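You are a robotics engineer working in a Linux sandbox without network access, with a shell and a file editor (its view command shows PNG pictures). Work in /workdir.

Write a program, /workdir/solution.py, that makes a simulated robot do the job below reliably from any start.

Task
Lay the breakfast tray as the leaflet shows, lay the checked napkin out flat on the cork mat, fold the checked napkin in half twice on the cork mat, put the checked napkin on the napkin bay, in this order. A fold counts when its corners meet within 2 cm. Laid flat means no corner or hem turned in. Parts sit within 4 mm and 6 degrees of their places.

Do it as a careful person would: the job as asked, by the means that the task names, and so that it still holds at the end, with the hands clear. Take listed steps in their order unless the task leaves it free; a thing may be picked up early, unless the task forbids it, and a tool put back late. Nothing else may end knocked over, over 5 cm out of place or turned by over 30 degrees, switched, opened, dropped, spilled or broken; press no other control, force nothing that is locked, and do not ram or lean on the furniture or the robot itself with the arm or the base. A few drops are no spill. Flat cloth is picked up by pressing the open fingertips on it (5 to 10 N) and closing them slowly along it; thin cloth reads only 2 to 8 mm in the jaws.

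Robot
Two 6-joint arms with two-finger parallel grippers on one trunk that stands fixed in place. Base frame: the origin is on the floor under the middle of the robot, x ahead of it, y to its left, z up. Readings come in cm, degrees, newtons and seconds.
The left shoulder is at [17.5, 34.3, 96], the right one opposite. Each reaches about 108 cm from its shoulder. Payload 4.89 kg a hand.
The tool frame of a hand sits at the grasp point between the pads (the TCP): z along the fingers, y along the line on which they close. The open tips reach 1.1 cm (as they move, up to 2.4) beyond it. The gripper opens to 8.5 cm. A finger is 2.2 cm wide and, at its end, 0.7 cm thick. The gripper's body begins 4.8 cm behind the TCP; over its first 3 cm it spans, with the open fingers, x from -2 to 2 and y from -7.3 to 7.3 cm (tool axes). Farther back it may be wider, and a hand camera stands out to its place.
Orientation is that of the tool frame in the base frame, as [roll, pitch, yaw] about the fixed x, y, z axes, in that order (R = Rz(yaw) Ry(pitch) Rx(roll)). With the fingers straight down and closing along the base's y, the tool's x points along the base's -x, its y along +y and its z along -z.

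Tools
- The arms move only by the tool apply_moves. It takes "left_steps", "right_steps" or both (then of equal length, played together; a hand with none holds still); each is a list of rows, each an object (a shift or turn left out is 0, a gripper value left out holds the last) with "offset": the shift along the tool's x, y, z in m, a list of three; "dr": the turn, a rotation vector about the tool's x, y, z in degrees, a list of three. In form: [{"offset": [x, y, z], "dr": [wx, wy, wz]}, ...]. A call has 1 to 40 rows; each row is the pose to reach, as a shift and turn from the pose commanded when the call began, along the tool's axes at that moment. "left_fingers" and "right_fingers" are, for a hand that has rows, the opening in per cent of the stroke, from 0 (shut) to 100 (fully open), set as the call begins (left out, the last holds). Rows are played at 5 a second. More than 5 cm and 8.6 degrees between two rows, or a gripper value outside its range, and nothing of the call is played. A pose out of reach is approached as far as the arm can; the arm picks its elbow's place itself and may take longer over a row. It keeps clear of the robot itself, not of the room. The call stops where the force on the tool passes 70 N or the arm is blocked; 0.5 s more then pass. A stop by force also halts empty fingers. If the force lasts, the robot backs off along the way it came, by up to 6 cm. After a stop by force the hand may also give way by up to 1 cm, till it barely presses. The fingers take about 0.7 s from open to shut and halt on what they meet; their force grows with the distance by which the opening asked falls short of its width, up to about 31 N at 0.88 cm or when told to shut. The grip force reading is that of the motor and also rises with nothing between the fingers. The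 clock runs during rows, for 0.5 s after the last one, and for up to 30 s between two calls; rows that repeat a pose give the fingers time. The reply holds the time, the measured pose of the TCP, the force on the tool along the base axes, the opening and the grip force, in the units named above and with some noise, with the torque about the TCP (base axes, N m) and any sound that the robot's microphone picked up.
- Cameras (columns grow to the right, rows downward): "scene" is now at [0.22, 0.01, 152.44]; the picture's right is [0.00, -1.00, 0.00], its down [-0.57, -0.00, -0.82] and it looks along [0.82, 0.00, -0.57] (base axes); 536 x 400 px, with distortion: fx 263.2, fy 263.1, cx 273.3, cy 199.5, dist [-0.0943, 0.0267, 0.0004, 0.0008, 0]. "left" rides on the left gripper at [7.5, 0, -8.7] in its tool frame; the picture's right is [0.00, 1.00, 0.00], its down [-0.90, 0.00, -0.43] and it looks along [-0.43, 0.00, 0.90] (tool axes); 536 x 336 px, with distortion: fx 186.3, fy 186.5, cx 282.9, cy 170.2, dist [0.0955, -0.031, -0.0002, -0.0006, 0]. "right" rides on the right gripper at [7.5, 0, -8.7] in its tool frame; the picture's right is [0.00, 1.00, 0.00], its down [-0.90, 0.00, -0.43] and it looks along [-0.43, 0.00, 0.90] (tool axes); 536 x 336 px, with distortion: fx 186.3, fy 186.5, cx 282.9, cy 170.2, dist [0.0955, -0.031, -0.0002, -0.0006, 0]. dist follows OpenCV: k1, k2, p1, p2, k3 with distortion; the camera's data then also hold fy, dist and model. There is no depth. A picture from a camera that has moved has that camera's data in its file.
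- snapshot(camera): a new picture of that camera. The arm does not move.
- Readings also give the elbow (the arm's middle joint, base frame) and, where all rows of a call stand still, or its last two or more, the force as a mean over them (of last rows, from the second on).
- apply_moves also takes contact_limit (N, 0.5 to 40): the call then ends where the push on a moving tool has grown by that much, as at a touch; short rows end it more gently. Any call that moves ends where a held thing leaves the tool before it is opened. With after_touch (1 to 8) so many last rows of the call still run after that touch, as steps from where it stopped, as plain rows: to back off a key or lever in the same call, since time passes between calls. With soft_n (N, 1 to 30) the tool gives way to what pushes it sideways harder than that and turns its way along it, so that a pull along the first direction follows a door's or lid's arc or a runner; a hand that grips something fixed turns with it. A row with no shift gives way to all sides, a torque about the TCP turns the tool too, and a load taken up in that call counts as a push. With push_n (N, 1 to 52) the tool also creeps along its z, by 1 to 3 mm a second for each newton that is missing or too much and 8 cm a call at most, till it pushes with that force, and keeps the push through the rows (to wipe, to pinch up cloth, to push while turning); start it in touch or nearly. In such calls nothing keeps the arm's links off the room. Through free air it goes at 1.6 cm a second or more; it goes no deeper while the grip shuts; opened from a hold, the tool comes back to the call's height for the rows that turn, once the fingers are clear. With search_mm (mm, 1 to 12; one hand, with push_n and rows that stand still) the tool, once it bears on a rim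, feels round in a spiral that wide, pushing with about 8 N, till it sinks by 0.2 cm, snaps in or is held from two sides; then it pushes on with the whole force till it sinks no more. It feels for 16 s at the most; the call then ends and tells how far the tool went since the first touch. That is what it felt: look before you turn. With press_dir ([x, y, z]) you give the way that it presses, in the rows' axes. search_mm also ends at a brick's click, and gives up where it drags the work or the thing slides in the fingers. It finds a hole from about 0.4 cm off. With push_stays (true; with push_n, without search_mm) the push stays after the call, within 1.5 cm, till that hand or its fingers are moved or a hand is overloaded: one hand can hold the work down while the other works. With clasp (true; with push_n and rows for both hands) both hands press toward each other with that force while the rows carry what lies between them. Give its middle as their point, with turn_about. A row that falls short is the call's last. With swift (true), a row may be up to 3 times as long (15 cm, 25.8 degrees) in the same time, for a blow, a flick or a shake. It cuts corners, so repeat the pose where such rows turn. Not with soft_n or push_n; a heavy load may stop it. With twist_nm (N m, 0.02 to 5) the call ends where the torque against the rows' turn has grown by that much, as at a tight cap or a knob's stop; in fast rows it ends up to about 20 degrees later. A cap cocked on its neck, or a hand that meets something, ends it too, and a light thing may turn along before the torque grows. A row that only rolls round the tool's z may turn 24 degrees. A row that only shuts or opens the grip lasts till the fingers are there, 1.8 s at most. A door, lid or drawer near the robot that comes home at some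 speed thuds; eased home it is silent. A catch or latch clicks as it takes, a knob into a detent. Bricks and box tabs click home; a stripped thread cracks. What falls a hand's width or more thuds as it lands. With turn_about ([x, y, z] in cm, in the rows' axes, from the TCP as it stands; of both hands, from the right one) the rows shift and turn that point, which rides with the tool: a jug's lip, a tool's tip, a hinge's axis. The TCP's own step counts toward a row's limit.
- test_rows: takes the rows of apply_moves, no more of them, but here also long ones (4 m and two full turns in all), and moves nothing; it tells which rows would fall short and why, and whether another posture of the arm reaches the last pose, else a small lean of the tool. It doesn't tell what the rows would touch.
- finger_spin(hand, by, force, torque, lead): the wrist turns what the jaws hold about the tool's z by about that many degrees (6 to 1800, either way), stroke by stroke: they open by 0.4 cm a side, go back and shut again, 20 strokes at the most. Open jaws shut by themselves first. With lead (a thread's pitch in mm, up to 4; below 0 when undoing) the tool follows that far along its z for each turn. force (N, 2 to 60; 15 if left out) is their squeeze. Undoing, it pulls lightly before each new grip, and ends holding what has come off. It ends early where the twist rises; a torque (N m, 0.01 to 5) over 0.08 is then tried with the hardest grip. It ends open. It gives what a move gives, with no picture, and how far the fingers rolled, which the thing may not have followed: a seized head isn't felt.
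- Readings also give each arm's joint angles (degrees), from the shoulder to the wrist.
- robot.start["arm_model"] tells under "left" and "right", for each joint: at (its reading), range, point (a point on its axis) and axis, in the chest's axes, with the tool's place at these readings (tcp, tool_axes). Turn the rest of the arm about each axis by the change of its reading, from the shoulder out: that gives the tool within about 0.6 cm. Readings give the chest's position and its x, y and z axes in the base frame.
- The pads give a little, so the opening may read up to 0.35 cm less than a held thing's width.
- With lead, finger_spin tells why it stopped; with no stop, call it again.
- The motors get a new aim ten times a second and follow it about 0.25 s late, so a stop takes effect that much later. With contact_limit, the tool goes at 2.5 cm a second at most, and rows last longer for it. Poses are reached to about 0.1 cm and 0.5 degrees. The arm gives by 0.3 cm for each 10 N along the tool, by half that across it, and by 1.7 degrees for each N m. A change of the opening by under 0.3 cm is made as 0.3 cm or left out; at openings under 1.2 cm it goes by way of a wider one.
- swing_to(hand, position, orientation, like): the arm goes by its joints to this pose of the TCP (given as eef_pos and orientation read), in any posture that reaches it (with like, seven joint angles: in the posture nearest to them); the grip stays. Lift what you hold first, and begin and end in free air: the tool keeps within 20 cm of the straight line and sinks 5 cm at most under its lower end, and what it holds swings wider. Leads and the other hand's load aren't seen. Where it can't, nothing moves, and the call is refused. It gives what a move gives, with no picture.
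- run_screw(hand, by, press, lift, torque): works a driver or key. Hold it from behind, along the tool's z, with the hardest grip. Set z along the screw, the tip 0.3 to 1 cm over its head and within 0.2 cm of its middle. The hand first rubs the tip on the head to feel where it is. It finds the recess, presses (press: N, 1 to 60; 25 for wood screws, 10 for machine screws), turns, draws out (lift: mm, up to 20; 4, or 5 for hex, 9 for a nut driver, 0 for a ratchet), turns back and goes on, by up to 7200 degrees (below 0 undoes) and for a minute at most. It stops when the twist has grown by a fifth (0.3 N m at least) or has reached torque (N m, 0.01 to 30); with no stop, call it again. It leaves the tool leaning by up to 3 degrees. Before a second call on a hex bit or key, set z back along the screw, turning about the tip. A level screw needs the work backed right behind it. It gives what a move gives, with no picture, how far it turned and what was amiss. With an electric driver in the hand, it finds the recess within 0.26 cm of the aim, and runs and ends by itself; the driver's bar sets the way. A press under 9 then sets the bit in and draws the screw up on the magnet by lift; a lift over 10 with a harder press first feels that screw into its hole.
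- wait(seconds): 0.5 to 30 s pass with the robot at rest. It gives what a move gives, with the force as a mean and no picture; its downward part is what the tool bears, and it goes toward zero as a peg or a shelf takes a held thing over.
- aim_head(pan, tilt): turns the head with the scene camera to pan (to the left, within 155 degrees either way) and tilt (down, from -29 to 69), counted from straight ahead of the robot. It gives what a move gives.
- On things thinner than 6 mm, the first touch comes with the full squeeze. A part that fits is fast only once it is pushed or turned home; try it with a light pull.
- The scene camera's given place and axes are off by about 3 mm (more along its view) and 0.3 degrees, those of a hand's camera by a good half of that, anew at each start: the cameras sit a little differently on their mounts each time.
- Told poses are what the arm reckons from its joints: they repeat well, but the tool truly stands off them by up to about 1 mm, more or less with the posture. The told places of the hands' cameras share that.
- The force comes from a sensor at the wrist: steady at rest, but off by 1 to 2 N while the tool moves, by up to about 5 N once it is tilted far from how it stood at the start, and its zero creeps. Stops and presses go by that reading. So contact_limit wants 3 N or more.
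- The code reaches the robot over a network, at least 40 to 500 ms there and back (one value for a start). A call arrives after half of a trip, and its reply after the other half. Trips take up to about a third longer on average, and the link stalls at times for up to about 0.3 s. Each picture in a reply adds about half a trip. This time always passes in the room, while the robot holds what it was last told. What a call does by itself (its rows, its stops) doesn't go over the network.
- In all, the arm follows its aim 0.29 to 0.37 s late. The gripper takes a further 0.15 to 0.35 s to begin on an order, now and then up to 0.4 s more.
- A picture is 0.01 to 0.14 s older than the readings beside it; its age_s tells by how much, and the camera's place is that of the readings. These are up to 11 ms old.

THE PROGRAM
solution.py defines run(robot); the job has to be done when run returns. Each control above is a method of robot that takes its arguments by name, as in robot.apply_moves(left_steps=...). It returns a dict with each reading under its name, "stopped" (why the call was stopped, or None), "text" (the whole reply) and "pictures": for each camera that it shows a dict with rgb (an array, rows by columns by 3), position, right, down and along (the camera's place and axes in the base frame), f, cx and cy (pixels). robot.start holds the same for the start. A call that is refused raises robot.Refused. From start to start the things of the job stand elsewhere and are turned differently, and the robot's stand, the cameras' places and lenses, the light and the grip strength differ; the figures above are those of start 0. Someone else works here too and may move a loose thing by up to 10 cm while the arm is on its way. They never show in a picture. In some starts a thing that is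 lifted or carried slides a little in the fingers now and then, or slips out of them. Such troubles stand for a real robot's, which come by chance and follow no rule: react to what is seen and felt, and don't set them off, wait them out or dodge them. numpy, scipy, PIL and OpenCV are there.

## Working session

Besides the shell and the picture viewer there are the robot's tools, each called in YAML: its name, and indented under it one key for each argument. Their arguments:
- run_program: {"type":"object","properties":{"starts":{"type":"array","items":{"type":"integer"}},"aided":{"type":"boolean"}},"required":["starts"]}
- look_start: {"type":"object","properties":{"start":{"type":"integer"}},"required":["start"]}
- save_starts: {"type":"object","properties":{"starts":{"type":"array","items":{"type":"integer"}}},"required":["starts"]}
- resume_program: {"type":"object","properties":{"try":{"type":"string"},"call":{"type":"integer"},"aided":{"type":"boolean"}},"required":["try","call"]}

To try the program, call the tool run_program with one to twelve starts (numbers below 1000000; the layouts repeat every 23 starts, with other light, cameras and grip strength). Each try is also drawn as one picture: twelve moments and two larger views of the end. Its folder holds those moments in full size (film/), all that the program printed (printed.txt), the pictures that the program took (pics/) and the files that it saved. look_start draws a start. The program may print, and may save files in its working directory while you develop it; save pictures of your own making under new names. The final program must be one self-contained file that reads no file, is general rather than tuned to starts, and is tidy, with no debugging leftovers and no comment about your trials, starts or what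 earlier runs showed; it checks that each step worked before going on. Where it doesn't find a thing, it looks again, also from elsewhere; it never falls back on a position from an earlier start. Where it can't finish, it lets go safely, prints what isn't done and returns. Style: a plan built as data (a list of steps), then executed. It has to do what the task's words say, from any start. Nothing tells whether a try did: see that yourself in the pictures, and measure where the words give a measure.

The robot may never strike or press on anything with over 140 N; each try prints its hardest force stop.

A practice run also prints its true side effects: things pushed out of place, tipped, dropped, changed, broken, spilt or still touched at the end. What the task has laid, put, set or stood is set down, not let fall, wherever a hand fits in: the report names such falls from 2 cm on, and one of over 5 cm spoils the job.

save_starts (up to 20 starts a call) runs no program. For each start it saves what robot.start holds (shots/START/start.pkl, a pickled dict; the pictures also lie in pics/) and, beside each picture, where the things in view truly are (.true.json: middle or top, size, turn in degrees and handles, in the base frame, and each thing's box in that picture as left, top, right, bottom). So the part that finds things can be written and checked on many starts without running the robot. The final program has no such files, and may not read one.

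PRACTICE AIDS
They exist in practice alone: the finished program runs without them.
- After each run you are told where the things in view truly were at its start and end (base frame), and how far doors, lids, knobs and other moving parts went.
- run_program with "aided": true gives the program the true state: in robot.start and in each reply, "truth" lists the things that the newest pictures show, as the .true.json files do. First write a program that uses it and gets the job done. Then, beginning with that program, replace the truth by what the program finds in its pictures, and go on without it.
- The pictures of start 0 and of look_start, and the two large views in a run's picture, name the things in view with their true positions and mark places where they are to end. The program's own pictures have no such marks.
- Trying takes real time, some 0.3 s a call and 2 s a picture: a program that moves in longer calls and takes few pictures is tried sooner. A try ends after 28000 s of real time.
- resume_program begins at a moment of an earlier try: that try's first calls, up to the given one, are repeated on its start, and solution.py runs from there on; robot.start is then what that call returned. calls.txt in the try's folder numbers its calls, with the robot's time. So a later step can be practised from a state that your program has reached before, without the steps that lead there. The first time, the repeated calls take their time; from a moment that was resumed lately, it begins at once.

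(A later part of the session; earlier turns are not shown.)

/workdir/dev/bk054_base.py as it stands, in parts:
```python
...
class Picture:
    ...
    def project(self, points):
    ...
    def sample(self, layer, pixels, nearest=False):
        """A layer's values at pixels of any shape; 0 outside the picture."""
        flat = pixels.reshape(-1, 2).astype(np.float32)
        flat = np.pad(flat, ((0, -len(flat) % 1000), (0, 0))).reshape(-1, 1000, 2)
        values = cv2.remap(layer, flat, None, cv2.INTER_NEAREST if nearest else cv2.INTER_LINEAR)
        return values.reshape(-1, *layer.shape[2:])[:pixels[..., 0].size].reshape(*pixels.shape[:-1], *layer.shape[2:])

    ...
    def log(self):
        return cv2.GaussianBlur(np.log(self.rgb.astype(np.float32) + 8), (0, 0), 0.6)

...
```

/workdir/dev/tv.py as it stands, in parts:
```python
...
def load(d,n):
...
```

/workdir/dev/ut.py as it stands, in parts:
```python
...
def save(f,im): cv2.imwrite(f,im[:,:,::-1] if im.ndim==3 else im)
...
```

```bash
cd /workdir/dev; cat see.py table.py
```

```text
# ---------------------------------------------------------------- seeing the trays and the crockery

TRAY_SIZE, TRAY_FLOOR, TRAY_RIM, WELL_TOP = (38.0, 21.0), 74.6, 75.8, 75.0
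MAT_SIZE = (2 * MAT_HALF, 2 * MAT_HALF)
CROCKERY_FLOOR, BAY, BAY_HALF = 74.4, np.array([-8.4, 0.0]), 10.3

# The wells of the breakfast tray: place from the tray's middle, and radius.
WELLS = {"far left": (14.25, 4.77, 2.52), "far right": (14.62, -5.25, 1.63),
         "near left": (5.63, 4.98, 2.05), "near right": (6.05, -5.02, 2.55)}

# Ranges of redness, yellowness and brightness (see Picture.tint).
COLOURS = {"green": [(-0.55, -0.1), (-0.15, 0.6), (-1.2, 0.0)],
           "white": [(0.10, 0.27), (-0.28, -0.05), (-0.3, 1.5)],
           "red": [(0.62, 1.4), (-0.15, 0.3), (-1.0, 0.8)],
           "marmalade": [(0.6, 1.4), (0.3, 1.8), (-2.0, -0.2)],
           "pale blue": [(-0.15, 0.06), (-0.31, -0.13), (-1.5, 0.8)],
           "shell": [(0.39, 0.56), (0.07, 0.27), (-0.5, 0.6)]}


@dataclass(eq=False)
class Part:
    """A round thing. Rings are (height over its foot, radius)."""
    name: str
    outline: list           # rings that span its silhouette
    rims: list              # rings that show as edges from above
    patches: list           # rings with their colour
    grip: tuple             # where it is held: height, width, and depth between the fingers
    contrast: float = 0.4   # of its edges in a picture
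    rest: float = 0.0       # height of its foot over the serving tray's floor
    seat: float = 0.0       # height of the foot of what sits in it
    doubt: float = 0.003    # how much better a tilted fit has to be than an upright one
    squeeze: float = 9.0    # by how much the jaws are asked to shut on it

    @cached_property
    def cloud(self):
        return np.vstack([circle(r, z) for z, r in self.outline])

    @cached_property
    def middle(self):
        return self.cloud[:, 2].max() / 2 * UP


EGG_RINGS = [(2.08 - (2.05 if a < 90 else 3.47) * unit(a)[0], 2.16 * unit(a)[1]) for a in range(18, 181, 9)]
GLASS = Part("juice glass", [(0, 2.25), (7.37, 2.72)], [(7.37, 2.72)],
             [(1.8, 1.2, "green"), (4.5, 1.2, "green")], (7.0, 5.5, 2.0), contrast=0.2)
SALT = Part("salt shaker", [(0, 1.54), (5.76, 1.18), (6.4, 0.6)], [],
            [(1, 0.9, "white"), (2.5, 0.9, "white")], (4.4, 2.6, 0.8))
POT = Part("marmalade pot", [(0, 2.38), (4.15, 2.41), (4.3, 2.2)], [(4.2, 1.97)],
           [(4.3, 2.18, "red"), (3.8, 0.9, "marmalade")], (3.3, 4.8, 1.2), seat=3.78)
CUP = Part("egg cup", [(0, 1.83), (3.77, 2.36)], [(3.77, 2.36), (3.8, 1.92)],
           [(3.8, 2.15, "pale blue"), (3.5, 1.1, "pale blue")], (3.7, 4.6, 1.5), seat=2.5)
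LID = Part("marmalade pot lid", [(0, 1.8), (0.62, 2.48), (0.8, 2.48), (2.9, 0.55)], [(2.9, 0.5)],
           [(0.9, 1.9, "red"), (1.2, 1.0, "red"), (2.4, 0.3, "red")], (2.3, 1.6, 0.6))
EGG = Part("boiled egg", EGG_RINGS, [], [(2.3, 1.5, "shell"), (3.8, 0.7, "shell")], (2.2, 4.25, 0.5),
           rest=0.3, doubt=0.045, squeeze=0.4)
PARTS = (SALT, GLASS, CUP, POT, EGG, LID)


def standing(spot, z):
    """A stance is [x, y, z of the foot, tilt about x, tilt about y]; this is an upright one."""
    return np.r_[spot[:2], z, 0, 0]


def is_upright(stance):
    return length(stance[3:]) < 5


def tilts(stances):
    """The rotation matrices of stances."""
    flat = stances.reshape(-1, 5)
    turns = Rot.from_rotvec(np.c_[flat[:, 3:], 0 * flat[:, 0]], degrees=True)
    return turns.as_matrix().reshape(*stances.shape[:-1], 3, 3)


def placed(stances, points):
    """Where a part's own points are in these stances."""
    return stances[..., None, :3] + points @ np.swapaxes(tilts(stances), -1, -2)


def shifts(half, step):
    """Level changes of a stance that fill a rectangle."""
    return np.pad(grid(half, step), ((0, 0), (0, 0), (0, 2)))


def find_board(pic, size, around, within, step, yaws=(0.0,)):
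    """The middle and the turn of a wooden or cork rectangle on the green table, or None."""
    half, found = np.array(size) / 2, []

    def total(layer, grown):
        box = 2 * np.round((half + grown) / step).astype(int) + 1
        return ndimage.uniform_filter(layer, box, mode="constant") * box.prod()

    def band(layer, inner, outer):
        ones = np.ones_like(layer)
        return (total(layer, outer) - total(layer, inner)) / (total(ones, outer) - total(ones, inner)).max()

    for yaw in yaws:
        turn = Rot.from_euler("z", -yaw, degrees=True).as_matrix()
        places = np.r_[around[:2], TABLE_Z + 0.3] + grid(half + within + 3, step) @ turn
        pixels = pic.project(places)
        red, yellow, _ = np.moveaxis(pic.sample(pic.tint, pixels), -1, 0)
        warm = ramp(red, 0.15, 0.28) * ramp(yellow, -0.5, -0.3) * pic.shows(pixels)
        green = ramp(np.hypot(red, yellow), 0.22, 0.12) * pic.shows(pixels)
        score = band(warm - green, -2, 0) + band(green - warm, 0, 2) + band(warm - green, -half.min(), 0)
        found.append((score.max(), places[np.unravel_index(np.argmax(score), score.shape)][:2], yaw))
    score, middle, yaw = max(found, key=lambda f: f[0])
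    return np.r_[middle, yaw] if score > 1.5 else None


def find_well(pic, near, radius):
    """The middle of an empty well's rim, or None."""
    rays = circle(1.0)
    middle = np.r_[near[:2], WELL_TOP]
    for slack in (1.0, 0.6):
        points = middle + rays[:, None] * (radius + np.arange(slack, -slack, -0.03))[:, None]
        pixels = pic.project(points)
        slope = length(ndimage.gaussian_filter1d(pic.sample(pic.log, pixels), 1.5, axis=1, order=1))
        edges = (slope == ndimage.maximum_filter1d(slope, 5, axis=1)) & (slope > 0.45 * slope.max(1, keepdims=True))
        edges[:, :2] = False
        rim = points[np.arange(len(rays)), edges.argmax(1), :2][pic.shows(pixels).all(1) & edges.any(1)]
        if len(rim) < 36:
            return None
        fit = optimize.least_squares(lambda c: length(rim - c[:2]) - c[2], np.r_[middle[:2], radius],
                                     loss="cauchy", f_scale=0.06)
        middle[:2] = fit.x[:2]
    return middle if np.median(np.abs(fit.fun)) < 0.08 and abs(fit.x[2] - radius) < 0.2 else None


def colour_match(pic, part, stances):
    """How well the picture has the part's colours in each of these stances (0 to 1)."""
    pixels = pic.project(placed(stances, np.vstack([circle(radius, z, 10) for z, radius, _ in part.patches])))
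    low, high = np.repeat([COLOURS[colour] for *_, colour in part.patches], 10, 0).transpose(2, 0, 1)
    tint = pic.sample(pic.tint, pixels)
    match = ramp(np.maximum(low - tint, tint - high).max(-1), 0.06, 0.0) * pic.shows(pixels)
    return match.reshape(*match.shape[:-1], -1, 10).mean(-1).prod(-1) ** (1 / len(part.patches))


def contour(pic, part, stance):
    """The part's own points that show as edges, and the edges' normals in the picture."""
    def pixels(points):
        return pic.project(placed(stance, points))

    hull = part.cloud[cv2.convexHull(pixels(part.cloud).astype(np.float32), returnPoints=False).ravel()]
    points, normals = [], []
    for loop in [hull] + [circle(r, z) for z, r in part.rims]:
        loop = np.vstack([loop, loop[:1]])
        run = np.r_[0, np.cumsum(length(np.diff(pixels(loop), axis=0)))]
        count = 48 if length(loop[:, :2]).max() > 1 else 12
        loop = np.stack([np.interp(np.linspace(0, run[-1], count, endpoint=False), run, c) for c in loop.T], -1)
        along = pixels(np.roll(loop, 1, 0)) - pixels(np.roll(loop, -1, 0))
        points.append(loop)
        normals.append(along[:, ::-1] * [1, -1] / (length(along)[:, None] + 1e-9))
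    return np.vstack(points), np.vstack(normals)


def match(pic, part, near, stances, blur=0.0):
    """How well the part's edges and colours show in each of the stances, which are much like near (0 to 1)."""
    points, normals = contour(pic, part, near)
    pixels = pic.project(placed(stances, points))
    normals *= max(1.0, blur * pic.K[0, 0] / length(near[:3] - pic.pos))
    step = length(pic.sample(pic.log, pixels + normals) - pic.sample(pic.log, pixels - normals))
    shown = pic.shows(pixels)
    edges = (step / (step + part.contrast) * shown).sum(-1) / np.maximum(shown.sum(-1), 0.8 * len(points))
    return edges * colour_match(pic, part, stances) ** 0.5


def find_part(pic, part, around, within):
    """The best stance that differs from around by a level shift: (score, stance)."""
    stances, found = around + shifts(within, 0.4), [(0.0, around)]
    colour = colour_match(pic, part, stances)
    labels, count = ndimage.label(ndimage.binary_dilation(colour > max(0.3, 0.6 * colour.max())))
    for label in 1 + np.argsort(-ndimage.maximum(colour, labels, np.arange(1, count + 1)))[:6] if count else ():
        blob = stances[labels == label]
        coarse = match(pic, part, blob.mean(0), blob, 0.25)
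        for stance in blob[np.argsort(-coarse)[:3]]:
            for half, step in ((0.56, 0.08), (0.1, 0.02)):
                tries = stance + shifts(half, step).reshape(-1, 5)
                score = match(pic, part, stance, tries)
                stance = tries[np.argmax(score)]
            found.append((score.max(), stance))
    return max(found, key=lambda f: f[0])


def lying(part, spot, way):
    """The stance of a part on its side, its head toward the heading way."""
    return np.r_[spot[:2] - part.middle[2] * unit(way), CROCKERY_FLOOR + part.cloud[:, 0].max(), 90 * unit(way + 90)]


def likely_stances(part, spot, toppled):
    """How the part may stand, or lie on its side, about a spot."""
    return [standing(spot, CROCKERY_FLOOR + part.rest)] + [lying(part, spot, 30 * k) for k in range(12 * toppled)]


def fit_stance(pics, part, stance, tilt):
    """Varies place, height and (by about that much) tilt till the part fits all the pictures best: (score, stance)."""
    rng, spread = np.random.default_rng(0), np.diag([0.5, 0.5, 0.5, tilt, tilt]) ** 2
    for blur in (0.25, 0.2, 0.2, 0.15, 0.15, 0.1, 0.1, 0, 0, 0, 0, 0):
        changes = np.vstack([np.zeros(5), rng.multivariate_normal(np.zeros(5), spread, 400)])
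        tries = stance + changes
        tries[:, :3] += (tilts(stance) - tilts(tries)) @ part.middle
        tries[:, 2] += np.maximum(0, CROCKERY_FLOOR - placed(tries, part.cloud[::5])[..., 2].min(-1))
        score = np.mean([match(pic, part, stance, tries, blur) for pic in pics], 0)
        best = np.argsort(-score)[:25]
        stance, spread = tries[best[:8]].mean(0), 0.15 * spread + changes[best].T @ changes[best] / len(best)
    return score.max(), stance


def at_rest(part, stance):
    """The stance, with the tilt that the part has when it lies on its side if it is close to that."""
    rise, widening = np.subtract(*part.outline[1::-1])
    tilt, rest = 90 - heading([rise, widening]), stance.copy()
    if tilt > 70 and -4 < length(stance[3:]) - tilt < 12:
        rest[3:] *= tilt / length(stance[3:])
        rest[:3] += (tilts(stance) - tilts(rest)) @ part.middle
    return rest


def find_stance(pics, part, spot, seat):
    """The part's stance near a spot, on a tray or as high as its seat, from several pictures: (score, stance)."""
    level = [likely_stances(part, spot, False)[0], standing(spot, seat[2])]
    guesses = [max((find_part(pic, part, stance, 4) for stance in level), key=lambda f: f[0])[1] for pic in pics]
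    upright = max((fit_stance(pics, part, guess, 0) for guess in guesses), key=lambda f: f[0])
    lying = sorted((find_part(pics[0], part, s, 4) for s in likely_stances(part, spot, True)[1:]), key=lambda f: -f[0])
    fits = [fit_stance(pics, part, guess, 9) for guess in guesses + [upright[1]] + [stance for _, stance in lying[:3]]]
    tilted = max((f for f in fits if length(f[1][3:]) < 120), key=lambda f: f[0], default=upright)
    log("  stance", part.name, upright[0], upright[1], tilted[0], tilted[1], _B[0].T.get(part.name, {}).get("centre"), _B[0].T.get(part.name, {}).get("tilt"))
    if is_upright(tilted[1]) or tilted[0] < upright[0] + part.doubt:
        return upright
    return tilted[0], at_rest(part, tilted[1])


class Table:
    """What is known of the table: where its edge, the mat, the tray, the napkin and the parts are, and what is laid."""

    def __init__(self):
        self.edge = self.mat = self.tray = self.napkin = None
        self.stances, self.laid = {}, {}

    def on_tray(self, offset, tray=None):
        x, y, yaw = self.tray if tray is None else tray
        return [x, y] + offset[0] * unit(yaw) + offset[1] * unit(yaw + 90)

    def seat(self, place):
        """The stance of a part that sits in a well or in another part."""
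        if place in WELLS:
            return standing(self.on_tray(WELLS[place]), TRAY_FLOOR)
        return standing(self.stances[place], TRAY_FLOOR + place.seat)

    def move_tray(self, tray):
        """Notes the tray's place; what is laid goes along."""
        self.tray = tray
        for part, place in self.laid.items():
            if length(self.stances[part] - self.seat(place)) > 0.25:
                self.stances[part] = self.seat(place)

    def things(self, but=()):
        """The parts as upright cylinders: (middle, radius, top)."""
        clouds = [placed(stance, part.cloud) for part, stance in self.stances.items() if part not in but]
        return [(c.mean(0)[:2], length((c - c.mean(0))[:, :2]).max(), c[:, 2].max()) for c in clouds]

    def clearance(self, points, but=()):
        """The least distance from the points to the parts."""
        return min([np.maximum(length(points[:, :2] - middle) - radius, points[:, 2] - top).min()
                    for middle, radius, top in self.things(but)], default=np.inf)

    def room(self, q, gap=0.0):
        """How far a hand stays from the breakfast tray and the crockery, and its body from the table."""
        points = hand_points(q, gap)
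        beside = (np.abs(points[:, :2] - self.tray[:2]) - np.array(TRAY_SIZE) / 2).max(1)
        body = points[length(points - q[:3]) > 5]
        return min(np.maximum(beside, points[:, 2] - TRAY_RIM).min(), body[:, 2].min() - TABLE_Z,
                   self.clearance(points))
```

```bash
cd /workdir/dev; cat tray.py plan.py
```

```text
# ---------------------------------------------------------------- laying the tray

HOVER_Z, JAW_ROOM, SURE = 86.5, 1.8, 0.42
NUDGES = [(-0.2, 0), (0.2, 0), (-0.05, 0.2), (-0.05, -0.2), (0, 0)]


def hovering(q):
    return np.r_[q[:2], HOVER_Z, q[3:]]


def holding(part, stance, spin, tilt):
    """The left hand's pose round a part: spun about the part's axis, and tilted from it."""
    height, width, depth = part.grip
    r = tilts(stance) @ axes(pose(np.zeros(3), spin, tilt * unit(spin)))
    place = placed(stance, height * UP[None])[0] + (depth - tip_reach(width)) * r[:, 2]
    return posed(place, r, radial("left", place))


class TrayWork:
    """The left hand's work with the crockery."""

    def __init__(self, body, table):
        self.body, self.table = body, table
        self.load = None    # the part in the fingers, its points in the tool's frame, the pose where it was taken
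        self.disturbed = False

    def travel(self, q):
        """Goes to a pose that is above all the crockery."""
        self.body.raise_to(["left"], HOVER_Z)
        self.body.move({"left": q}, {"left": STROKE}, rest=2)

    def view(self, target, distance, yaw):
        """A picture of the target from the heading yaw, or from nearer to the arm's side if it does not reach round."""
        yaws = np.linspace(yaw, radial("left", target), 8)
        poses = [view_pose("left", np.r_[target[:2], WELL_TOP], distance, y) for y in yaws]
        self.travel(next((q for q in poses if reaches("left", q) and q[2] > HOVER_Z - 2), poses[-1]))
        return self.body.snap("left")

    def look_round(self):
        """Finds the tray and the mat roughly with the head's camera."""
        body = self.body
        body.park()
        for pan, tilt in ((0, 42), (20, 35), (-20, 35), (0, 55)):
            body.call("aim_head", pan=pan, tilt=tilt)
            pic = body.snap("scene")
            tray, mat = (find_board(pic, size, [85, 5], np.array([25, 55]), 0.5, yaws)
                         for size, yaws in ((TRAY_SIZE, range(-24, 25, 4)), (MAT_SIZE, [0])))
            if tray is not None and mat is not None:
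                return tray, mat
        raise Trouble("the breakfast tray and the cork mat are not to be seen")

    def find_boards(self):
        """Finds the tray and the mat with the hand's camera; what is laid goes along if the tray has moved."""
        table = self.table
        for afresh in (table.tray is None, True):
            tray, mat = self.look_round() if afresh else (table.tray, table.mat)
            pic = self.view(tray[:2] - [4, 5], 45, 0)
            tray = find_board(pic, TRAY_SIZE, tray, 8, 0.25, tray[2] + np.arange(-8, 8.1, 1))
            mat = find_board(pic, MAT_SIZE, mat, 4, 0.25) if table.mat is None else table.mat
            if tray is not None and mat is not None:
                break
        else:
            raise Trouble("the hand's camera does not find the tray and the mat")
        log("boards", tray, mat)
        if table.tray is None or length((tray - table.tray) * [1, 1, 0.3]) > 0.7:
            table.mat = mat[:2]
            table.move_tray(tray)

    def sight_well(self, pic, name):
        """A point on a well's axis, and its weight: the middle of its rim or of the part in it; None if not seen."""
        table = self.table
        for part, place in table.laid.items():
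            if place == name:
                score, stance = find_part(pic, part, table.seat(name), 1.6)
                return (stance[:3] + part.middle if score > SURE else None), 0.4
        return find_well(pic, table.on_tray(WELLS[name]), WELLS[name][2]), 1.0

    def measure_wells(self):
        """Sights the wells from several sides; solves for the tray's place and for how the camera sits on the hand."""
        body, table = self.body, self.table
        middle, sightings = table.on_tray(np.mean(list(WELLS.values()), 0)), []
        for distance, turn in ((30, 0), (21, -50), (21, 50), (21, 0)):
            pic = self.view(middle, distance, radial("left", middle) + turn)
            r = axes(body.at("left"))
            for name, well in WELLS.items():
                seen, weight = self.sight_well(pic, name)
                if seen is not None:
                    ray = seen - pic.pos
                    onto = np.eye(3) - np.outer(ray, UP) / ray[2]
                    sightings.append((well, seen, onto @ np.hstack([r, np.cross(r.T, ray).T]),
                                      weight * 20 / length(ray)))
        if len(sightings) < 3:
            table.tray = None
            raise Trouble("the tray's wells are not to be seen")
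        loose = np.repeat([0.17, np.radians(0.2)], 3) * (0.2 if body.mount_error["left"].any() else 1)

        def misfit(x):
            off = [((seen + effect @ x[:6])[:2] - table.on_tray(well, table.tray + x[6:])) * weight
                   for well, seen, effect, weight in sightings]
            return np.r_[np.ravel(off) / 0.05, x[:6] / loose, x[6:] / [0.5, 0.5, 1.0]]

        fit = optimize.least_squares(misfit, np.zeros(9), loss="soft_l1")
        body.mount_error["left"] += fit.x[:6]
        table.move_tray(table.tray + fit.x[6:])
        log("mount", body.mount_error["left"][:3], np.degrees(body.mount_error["left"][3:]), len(sightings), "rms", np.std(fit.fun[:-9]) * 0.05, "tray", table.tray)

    def find_tray(self):
        self.find_boards()
        self.measure_wells()
        self.take_stock([part for part in PARTS if part not in self.table.stances])

    def take_stock(self, parts):
        """Looks for parts on and beside the tray, from other sides too if one of them is not seen."""
        table = self.table
        area, best = table.tray[:2] + [-3, 14], {part: (0.3, None) for part in parts}
        for shift, distance, yaw in (([-1, 9], 38, 0), ([11, 9], 26, -30), ([-7, 9], 26, 30),
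                                     ([3, -8], 34, 0), ([-8, 16], 36, -20)):
            missing = [part for part in parts if best[part][0] < SURE + 0.06]
            if not missing:
                break
            pic = self.view(area + shift, distance, yaw)
            for part, toppled in product(missing, (False, True)):
                if best[part][0] < SURE + 0.06:
                    found = [find_part(pic, part, stance, (22, 30))
                             for stance in likely_stances(part, area, toppled)[toppled:]]
                    best[part] = max(found + [best[part]], key=lambda f: f[0])
        for part, (_, stance) in best.items():
            log("  stock", part.name, _, stance)
            table.stances.pop(part, None)
            if stance is not None:
                table.stances[part] = stance

    def examine(self, part, seat):
        """Looks at a part from three sides, for it may stand on anything or lie on its side."""
        stances = self.table.stances
        spot = placed(stances.pop(part), part.middle[None])[0]
        pics = [self.view(spot, 21 + part.middle[2], radial("left", spot) + turn) for turn in (0, -65, 65)]
        score, stance = find_stance(pics, part, spot, seat)
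        if score > 0.3:
            stances[part] = stance

    def grip(self, part, stance, tilt, base):
        """The pose round a part, tilted from its axis, that is clearest of the other things: (merit, pose)."""
        table, options = self.table, [(-np.inf, None)]
        for spin in range(0, 360, 10):
            q = holding(part, stance, radial("left", stance) + spin, tilt)
            if reaches("left", q) and reaches("left", hovering(q)):
                points = hand_points(q, part.grip[1] + JAW_ROOM)
                room = min(1.5, table.clearance(points, (part, base)), 5 * (points[:, 2].min() - TRAY_FLOOR),
                           table.tray[0] + TRAY_SIZE[0] / 2 + 2 - points[:, 0].max())
                strain = abs(q[3] - radial("left", q)) / 150 + (length(q[4:]) / 30) ** 2 / 2
                options.append((room - strain - 6 * abs(axes(q)[2, 1]), q))
        return max(options, key=lambda o: o[0])

    def grips(self, part, seat, base):
        """Poses to take the part and to set it down, and its stance after that.

        That is its seat, unless it lies so that no grip can stand it up: then it is first laid in the empty bay."""
        stance, bay, options = self.table.stances[part], self.table.on_tray(BAY), []
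        ways = [(seat, 0, tilt) for tilt in (range(0, 41, 4) if is_upright(stance) else range(-64, 65, 4))]
        if not is_upright(stance) and length(stance[:2] - bay) > 6:
            ways += [(lying(part, bay, way), 4.2, tilt) for way in (180, 240) for tilt in (-105, -90, -75, 75, 90, 105)]
        for goal, detour, tilt in ways:
            (one, take), (two, put) = (self.grip(part, s, tilt, base) for s in (stance, goal))
            options.append((one + two - abs(tilt) / 50 - detour, take, put, goal))
        merit, *best = max(options, key=lambda o: o[0])
        if merit == -np.inf:
            raise Trouble(f"the {part.name} is out of reach")
        log("  grips", merit, *best)
        return best

    def approach(self, part, seat, base):
        """Brings the hand over the part, and follows the part if it has been moved; returns what grips does."""
        table = self.table
        for again in range(5):
            if part not in table.stances:
                self.take_stock([part])
            if part in table.stances and (again or self.disturbed or not is_upright(table.stances[part])):
                self.examine(part, seat)
            if part in table.stances:
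                take, put, goal = self.grips(part, seat, base)
                self.travel(hovering(take))
                pic, expected = self.body.snap("left"), table.stances.pop(part)
                for thing, stance in table.stances.items():
                    score, seen = (0, stance) if thing in table.laid else find_part(pic, thing, stance, 11)
                    if score > SURE and length(seen - stance) > 1:
                        table.stances[thing] = seen
                score, seen = find_part(pic, part, expected, 11)
                log("  hover", part.name, score, seen)
                if score > 0.3:
                    table.stances[part] = seen
                    if length(seen - expected) < 0.8:
                        return moved(take, (seen - expected)[:3]), put, goal
        raise Trouble(f"the {part.name} is not to be found")

    def holds(self, part, within=0.7):
        return abs(self.body.gap("left") - part.grip[1]) < min(within, 0.75 * part.squeeze)

    def pick(self, part, take):
        """Takes the part; returns how far it sits off the planned place in the fingers, in the tool's frame."""
        body, stance = self.body, self.table.stances[part]
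        body.move({"left": moved(hovering(take), -2 * UP)}, {"left": part.grip[1] + JAW_ROOM}, rest=3)
        met = body.go({"left": take}, step=0.5, rest=1, contact_limit=5)
        if met and (is_upright(stance) or body.at("left")[2] > take[2] + 1.2):
            raise Trouble(f"the fingers met something on the way to the {part.name}")
        score, seen = find_part(body.snap("left"), part, stance, 2)
        log("  between", score, seen - stance)
        if score < 0.22 or length((seen - stance)[:3] @ axes(take) * [1, 0.4, 1]) > 0.8:
            raise Trouble(f"the {part.name} is not between the fingers")
        body.stay(["left"], max(0.0, part.grip[1] - part.squeeze), rows=5)
        rep("gripped", ["left"])
        if not self.holds(part):
            raise Trouble(f"the {part.name} is not in the grip")
        q, stance = body.at("left"), stance + 0.3 * (seen - stance)
        self.load = part, (placed(stance, part.cloud) - q[:3]) @ axes(q), q
        return ((stance - self.table.stances.pop(part))[:3] - (q - take)[:3]) @ axes(q) * [1, 0, 1]

    def carry(self, put):
        """Brings the load over a pose; it goes round the other parts, and no higher than it takes to clear the rims."""
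        body, table = self.body, self.table
        (part, cloud, _), share = self.load, np.linspace(0, 1, 21)[:, None]
        straight = body.at("left") + share * (put - body.at("left"))
        shapes = np.array([np.vstack([q[:3] + cloud[::3] @ axes(q).T, hand_points(q, part.grip[1])]) for q in straight])
        aside, options = np.r_[unit(heading(put - straight[0]) + 90), 0], []
        for bow, wave in product(range(-10, 11, 2), (-3, 0, 3)):
            bend = (bow * np.sin(np.pi * share) + wave * np.sin(2 * np.pi * share)) * aside
            points = shapes + bend[:, None]
            below = np.where(points[..., 0] < table.tray[0] + TRAY_SIZE[0] / 2 + 1.5, TRAY_RIM, HOVER_Z)
            for middle, radius, top in table.things():
                below = np.maximum(below, top * (length(points[..., :2] - middle) < radius + 0.7))
            lift = ndimage.maximum_filter1d((below + 1.1 - points[..., 2]).max(1), 3)
            way = straight + np.pad(bend + lift[:, None] * UP, ((0, 0), (0, 3)))
            options.append((length(np.diff(way[:, :3], axis=0)).sum() + 5 * lift.mean(), way))
        way = next((way for _, way in sorted(options, key=lambda o: o[0])
                    if all(reaches("left", q) for q in way[5:-5])), None)
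        if way is None:
            raise Trouble(f"there is no way for the {part.name}")
        log("  way", way[::4, :3].ravel())
        body.move({"left": np.vstack([way[:1], way])}, step=2.6, rest=1)
        rep("carried", ["left"])
        if not self.holds(part):
            raise Trouble(f"the {part.name} has slipped in the fingers")

    def lower(self, put):
        """Lowers the load till it touches; returns how high over the expected pose that is."""
        body = self.body
        touched = body.go({"left": moved(put, -1.2 * UP)}, step=0.2, contact_limit=3.5)
        body.stay(["left"], rows=2)
        rep(f"touched {body.at('left')[2] - put[2]:.2f}", ["left"])
        return body.at("left")[2] - put[2] if touched else -1.2

    def set_down(self, put, in_well=False):
        """Sets the load down and lets go; tells whether it touched at the expected height.

        If it touches early at a well, it may stand on the rim; then the hand tries a little to each side."""
        body, (part, *_) = self.body, self.load
        high = first = self.lower(put)
        for nudge in NUDGES if in_well and first > 0.35 else ():
            body.move({"left": [moved(body.at("left"), (first - high + 0.7) * UP),
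                                moved(put, [*nudge, first + 0.7])]}, rest=2)
            high = self.lower(moved(put, nudge))
            if high < first - 0.3:
                break
        body.stay(["left"], part.grip[1] + JAW_ROOM, rows=5)
        self.load = None
        return abs(high) < 0.22

    def sits(self, part, seat, pic=None):
        """Whether the part is in its seat; it is looked at from all sides unless the picture leaves no doubt."""
        stances = self.table.stances
        score, stances[part] = find_part(pic, part, seat, 3) if pic else (0, seat)
        log("  sits", part.name, score, stances[part] - seat, self.body.T.get(part.name, {}).get("centre"), self.body.T.get(part.name, {}).get("tilt"))
        if score < SURE or length(stances[part] - seat) > 0.25:
            stances[part] = seat
            self.examine(part, seat)
        if part not in stances:
            return False
        off = placed(stances[part], part.middle[None])[0] - part.middle - seat[:3]
        return length(off[:2]) < 0.8 and abs(off[2]) < (0.8 if part is EGG else 0.4) and is_upright(stances[part])

    def lay(self, part, place):
        body, table = self.body, self.table
        if self.disturbed:
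            self.find_tray()
        seat = table.seat(place)
        for _ in range(2):
            take, put, goal = self.approach(part, seat, place)
            put = moved(put, -axes(put) @ self.pick(part, take))
            self.carry(put)
            home = self.set_down(put, goal is seat and place in WELLS)
            self.travel(np.r_[put[:2], max(HOVER_Z, seat[2] + 2 * part.middle[2] + 4), put[3:]])
            table.stances[part] = goal
            if goal is seat:
                break
        if goal is not seat or not self.sits(part, seat, body.snap("left") if home else None):
            raise Trouble(f"the {part.name} does not sit in its place")
        table.laid[part] = place
        self.disturbed = length((table.stances[part] - seat)[:2]) > 0.3

    def set_free(self):
        """After a mishap: puts a part that is still held back where it was taken, and opens the fingers."""
        body = self.body
        if self.load and self.holds(self.load[0], 0.3) and "left the tool" not in (body.last["stopped"] or ""):
            self.carry(self.load[2])
            self.set_down(self.load[2])
        self.load, self.disturbed = None, True
        body.stay(["left"], min(STROKE, body.gap("left") + JAW_ROOM), rows=5)


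# ---------------------------------------------------------------- the plan

@dataclass(eq=False)
class Step:
    what: str
    worker: type
    action: callable
    args: tuple = ()
    tries: int = 3              # in a row
    back_to: "Step" = None      # where to go on if the step's work is undone, or its tries are used up


LEAFLET = [(SALT, "far right"), (GLASS, "far left"), (POT, "near right"), (CUP, "near left"), (LID, POT), (EGG, CUP)]
SPREAD = Step("lay the napkin out flat", Spreading, Spreading.spread, tries=2)
PLAN = [
    Step("find the tray, the mat and the parts", TrayWork, TrayWork.find_tray),
    *(Step(f"lay the {part.name} on the tray", TrayWork, TrayWork.lay, (part, place), tries=6)
      for part, place in LEAFLET),
    Step("feel for the table's edge", Folding, Folding.feel_edge),
    SPREAD,
    Step("fold the napkin in half", Folding, Folding.fold_once, back_to=SPREAD),
    Step("turn the folded napkin", Folding, Folding.turn_strip, back_to=SPREAD),
    Step("fold the napkin in half again", Folding, Folding.fold_again, back_to=SPREAD),
    Step("look where the tray stands", TrayWork, TrayWork.find_boards),
    Step("put the napkin on the napkin bay", Folding, Folding.carry_to_bay, back_to=SPREAD),
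    Step("check the napkin in the bay", Folding, Folding.check_bay, back_to=SPREAD),
]
FRESH_STARTS = 3


def attempt(what, action, *args):
    """Runs an action; returns what went wrong, or None."""
    try:
        action(*args)
    except Exception as mishap:
        print(f"{what}: {mishap}")
        log("TROUBLE", what, str(mishap) if isinstance(mishap, Trouble) else traceback.format_exc())
        return mishap


def run(robot):
    body, table = Body(robot), Table()
    workers = {kind: kind(body, table) for kind in (TrayWork, Spreading, Folding)}
    dev_setup(body, table, workers)
    index = failures = restarts = 0
    index = dev_first(index)
    while index < len(PLAN):
        step = PLAN[index]
        mishap = attempt(step.what, step.action, workers[step.worker], *step.args)
        if mishap is None:
            rep(f"DONE {step.what}", [])
            index, failures = index + 1, 0
            continue
        attempt("let go", workers[step.worker].set_free)
        failures += 1
        if isinstance(mishap, Undone) or failures == step.tries:
            if step.back_to is None or restarts == FRESH_STARTS:
                break
            index, failures, restarts = PLAN.index(step.back_to), 0, restarts + 1
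    attempt("clear the hands", body.park)
    print("Not done: " + "; ".join(step.what for step in PLAN[index:]) if index < len(PLAN) else "The job is done.")
```

```bash
cd /workdir/dev; python3 -c "
from PIL import Image
ims=[Image.open(f'../runs/060_start{s}/pics/{n}_scene.png') for s in (332,334) for n in ('000','003','005')]
W=Image.new('RGB',(536*3,800))
for i,im in enumerate(ims): W.paste(im,((i%3)*536,(i//3)*400))
W.save('/tmp/a.png')"; cat tv.py; cat ../runs/060_start332/printed.txt; ls ../shots | wc -l
```

```text
"""tv.py out cols px run_start mx my half pics... : top views (x up, y left) of saved pictures"""
import sys,json,glob,cv2,numpy as np
sys.path.insert(0,'/workdir')
import importlib.util
sp=importlib.util.spec_from_file_location('S','/workdir/solution.py'); S=importlib.util.module_from_spec(sp); sys.modules['S']=S; sp.loader.exec_module(S)
def load(d,n):
    f=glob.glob(f'/workdir/runs/{d}/pics/{int(n):03d}_[lr]*.png') if not n[-1] in 'LR' else glob.glob(f'/workdir/runs/{d}/pics/{int(n[:-1]):03d}_{n[-1].lower()}*.png')
    f=f[0]; j=json.load(open(f[:-4]+'.json')); j['rgb']=cv2.imread(f)[...,::-1]
    pic=S.Picture(j)
    # tool frame from the camera
    C=np.array([[0,1,0],[-0.902,0,-0.431],[-0.431,0,0.902]])
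    r=pic.R.T@C; p=pic.pos-r@S.CAMERA
    pic.blank_hand(p,r,8.5)
    return pic,f
if __name__=='__main__':
    out,cols,px,d=sys.argv[1],int(sys.argv[2]),int(sys.argv[3]),sys.argv[4]; m=np.array(list(map(float,sys.argv[5:7]))); half=float(sys.argv[7])
    ims=[]
    for n in sys.argv[8:]:
        pic,f=load(d,n)
        v=S.TopView(pic,m,half,74.1,2*half/px)
        im=np.ascontiguousarray(v.rgb[:px,:px][::-1,::-1,::-1])
        lab=f.split('/')[-1][:-4]
        cv2.putText(im,lab,(3,13),0,0.45,(0,0,0),3);cv2.putText(im,lab,(3,13),0,0.45,(0,255,255),1)
        ims.append(im)
    while len(ims)%cols: ims.append(np.zeros_like(ims[0]))
    cv2.imwrite(out,np.vstack([np.hstack(ims[k:k+cols]) for k in range(0,len(ims),cols)]))
Traceback (most recent call last):
  File "solution.py", line 1894, in run
    w[TrayWork].find_boards()
    ~~~~~~~~~~~~~~~~~~~~~~~^^
  File "solution.py", line 888, in find_boards
    tray, mat = self.look_round() if afresh else (table.tray, table.mat)
                ~~~~~~~~~~~~~~~^^
  File "solution.py", line 882, in look_round
    raise Trouble("the breakfast tray and the cork mat are not to be seen")
<run_path>.Trouble: the breakfast tray and the cork mat are not to be seen
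40
```

View /tmp/a.png

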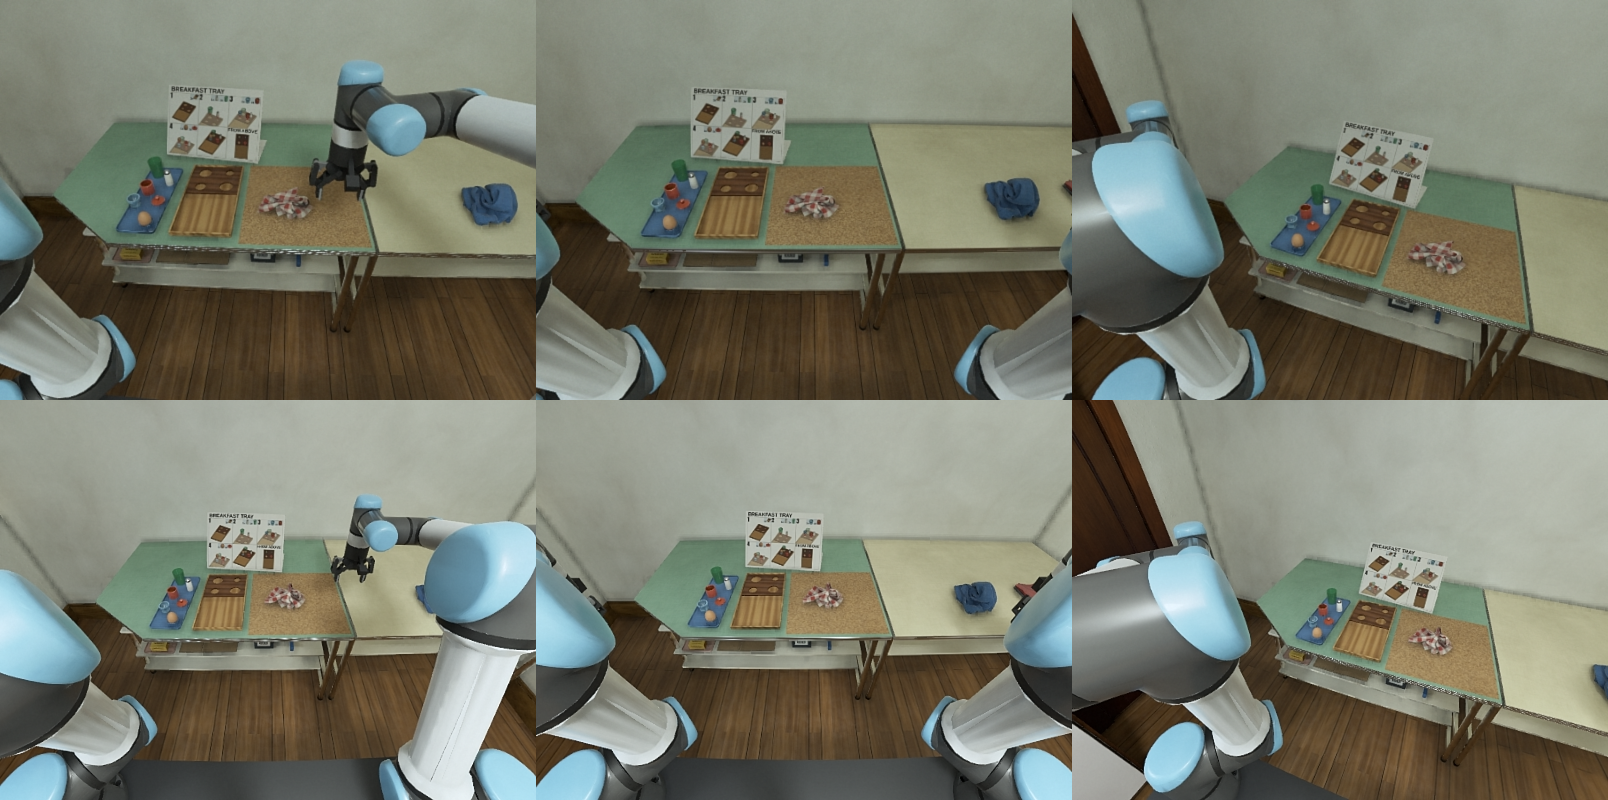

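```bash
cd /workdir/dev; cat > t25.py <<'E'
import sys,json,glob,cv2,numpy as np
from tv import S
def ld(f):
    j=json.load(open(f[:-4]+'.json')); j['rgb']=cv2.imread(f)[...,::-1]
    return S.Picture(j)
if __name__=='__main__':
  for s in (332,334,333,331,330):
    f=sorted(glob.glob(f'../runs/060_start{s}/pics/*_scene.png'))[1]
    p=ld(f)
    t=np.dstack([p.log[...,0]-p.log[...,1],p.log[...,1]-p.log[...,2],p.log.mean(-1)])
    table=(t[...,0]<-0.03)&(t[...,1]>0.06)&(t[...,2]>3.9)
    print(s,table.sum(),np.median(t[table],0), 'wall',np.median(t[20:80,200:330].reshape(-1,3),0), 'green', p.sample(t,p.project(np.array([[115,-10,74.]]))))
E
python3 t25.py; ls ../shots; ls ../runs | wc -l; ls ../runs | sed 's/.*start//' | sort -un | wc -l
```

```text
0
1
10
11
12
13
14
15
16
17
18
19
2
20
21
22
23
24
25
26
27
28
29
3
30
31
32
33
34
35
36
37
38
39
4
5
6
7
8
9
220
119Traceback (most recent call last):
  File "/workdir/dev/t25.py", line 2, in <module>
    from tv import S
  File "/workdir/dev/tv.py", line 5, in <module>
    sp=importlib.util.spec_from_file_location('S','/workdir/solution.py'); S=importlib.util.module_from_spec(sp); sys.modules['S']=S; sp.loader.exec_module(S)
                                                                                                                                      ~~~~~~~~~~~~~~~~~~~~~^^^
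  File "/workdir/solution.py", line 772, in <module>
    RUN_NO,START_NO=map(int,re.search(r'(\d+)_start(\d+)',os.getcwd()).groups())
                            ^^^^^^^^^^^^^^^^^^^^^^^^^^^^^^^^^^^^^^^^^^^^^^^^^
AttributeError: 'NoneType' object has no attribute 'groups'
```

```bash
cd /workdir/dev; python3 fin.py; cat fin.py; python3 t25.py
```

```text
unused ['_']
undefined []
1784 lines; over 120: 0 over 130: 0
import re,ast,collections,py_compile
src=''.join(open(f'/workdir/dev/{m}.py').read() for m in 'base vis see table tray cloth fold plan'.split())
out=[l for l in src.split('\n') if not re.match(r'\s*(log|rep|shots|dev_setup)\(|\s*index = dev_first',l)]
s='\n'.join(out).rstrip('\n')+'\n'
s=re.sub(r'\n{4,}','\n\n\n',s)
open('/workdir/solution.py','w').write(s)
py_compile.compile('/workdir/solution.py',doraise=True)
t=ast.parse(s)
loads=collections.Counter(); stores=collections.Counter()
for n in ast.walk(t):
    if isinstance(n,ast.Name): (loads if isinstance(n.ctx,ast.Load) else stores)[n.id]+=1
    elif isinstance(n,ast.Attribute): (loads if isinstance(n.ctx,ast.Load) else stores)[n.attr]+=1
    elif isinstance(n,(ast.FunctionDef,ast.ClassDef)): stores[n.name]+=1
    elif isinstance(n,ast.arg): stores[n.arg]+=1
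    elif isinstance(n,ast.alias): stores[(n.asname or n.name)]+=1
print('unused',[k for k in stores if not loads[k]])
import builtins
names={n.id for n in ast.walk(t) if isinstance(n,ast.Name) and isinstance(n.ctx,ast.Load)}
hs={n.name for n in ast.walk(t) if isinstance(n,ast.ExceptHandler)}
print('undefined',[k for k in names if k not in stores and k not in hs and not hasattr(builtins,k)])
for f in ast.walk(t):
    if isinstance(f,ast.FunctionDef):
        st={n.id for n in ast.walk(f) if isinstance(n,ast.Name) and isinstance(n.ctx,ast.Store)}|{a.arg for a in f.args.args}
        ld={n.id for n in ast.walk(f) if isinstance(n,ast.Name) and isinstance(n.ctx,ast.Load)}
        if st-ld-{'_','self'}: print('local unused',f.name,st-ld-{'_','self'})
L=s.split('\n'); print(len(L),'lines; over 120:',sum(len(l)>120 for l in L),'over 130:',sum(len(l)>130 for l in L))
332 82196 [-0.04468608  0.10161781  4.9921417 ] wall [-0.0463407   0.09337401  5.041551  ] green [[-0.22649598  0.20115545  4.7188964 ]]
334 31020 [-0.03624964  0.07574773  5.107522  ] wall [-0.02875972  0.0618012   5.1896544 ] green [[-0.21419421  0.18273392  4.877543  ]]
333 7559 [-0.09106874  0.23238039  4.6442494 ] wall [0.09477782 0.12328148 5.026101  ] green [[-0.09522738  0.24148366  4.637848  ]]
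331 12816 [-0.16355896  0.19472098  4.656004  ] wall [0.02554154 0.0971725  5.0520883 ] green [[-0.16415581  0.2129311   4.6742787 ]]
330 13849 [-0.15752888  0.2233305   4.805206  ] wall [0.0280211  0.12129545 5.1519375 ] green [[-0.1563663   0.22198036  4.7991314 ]]
```

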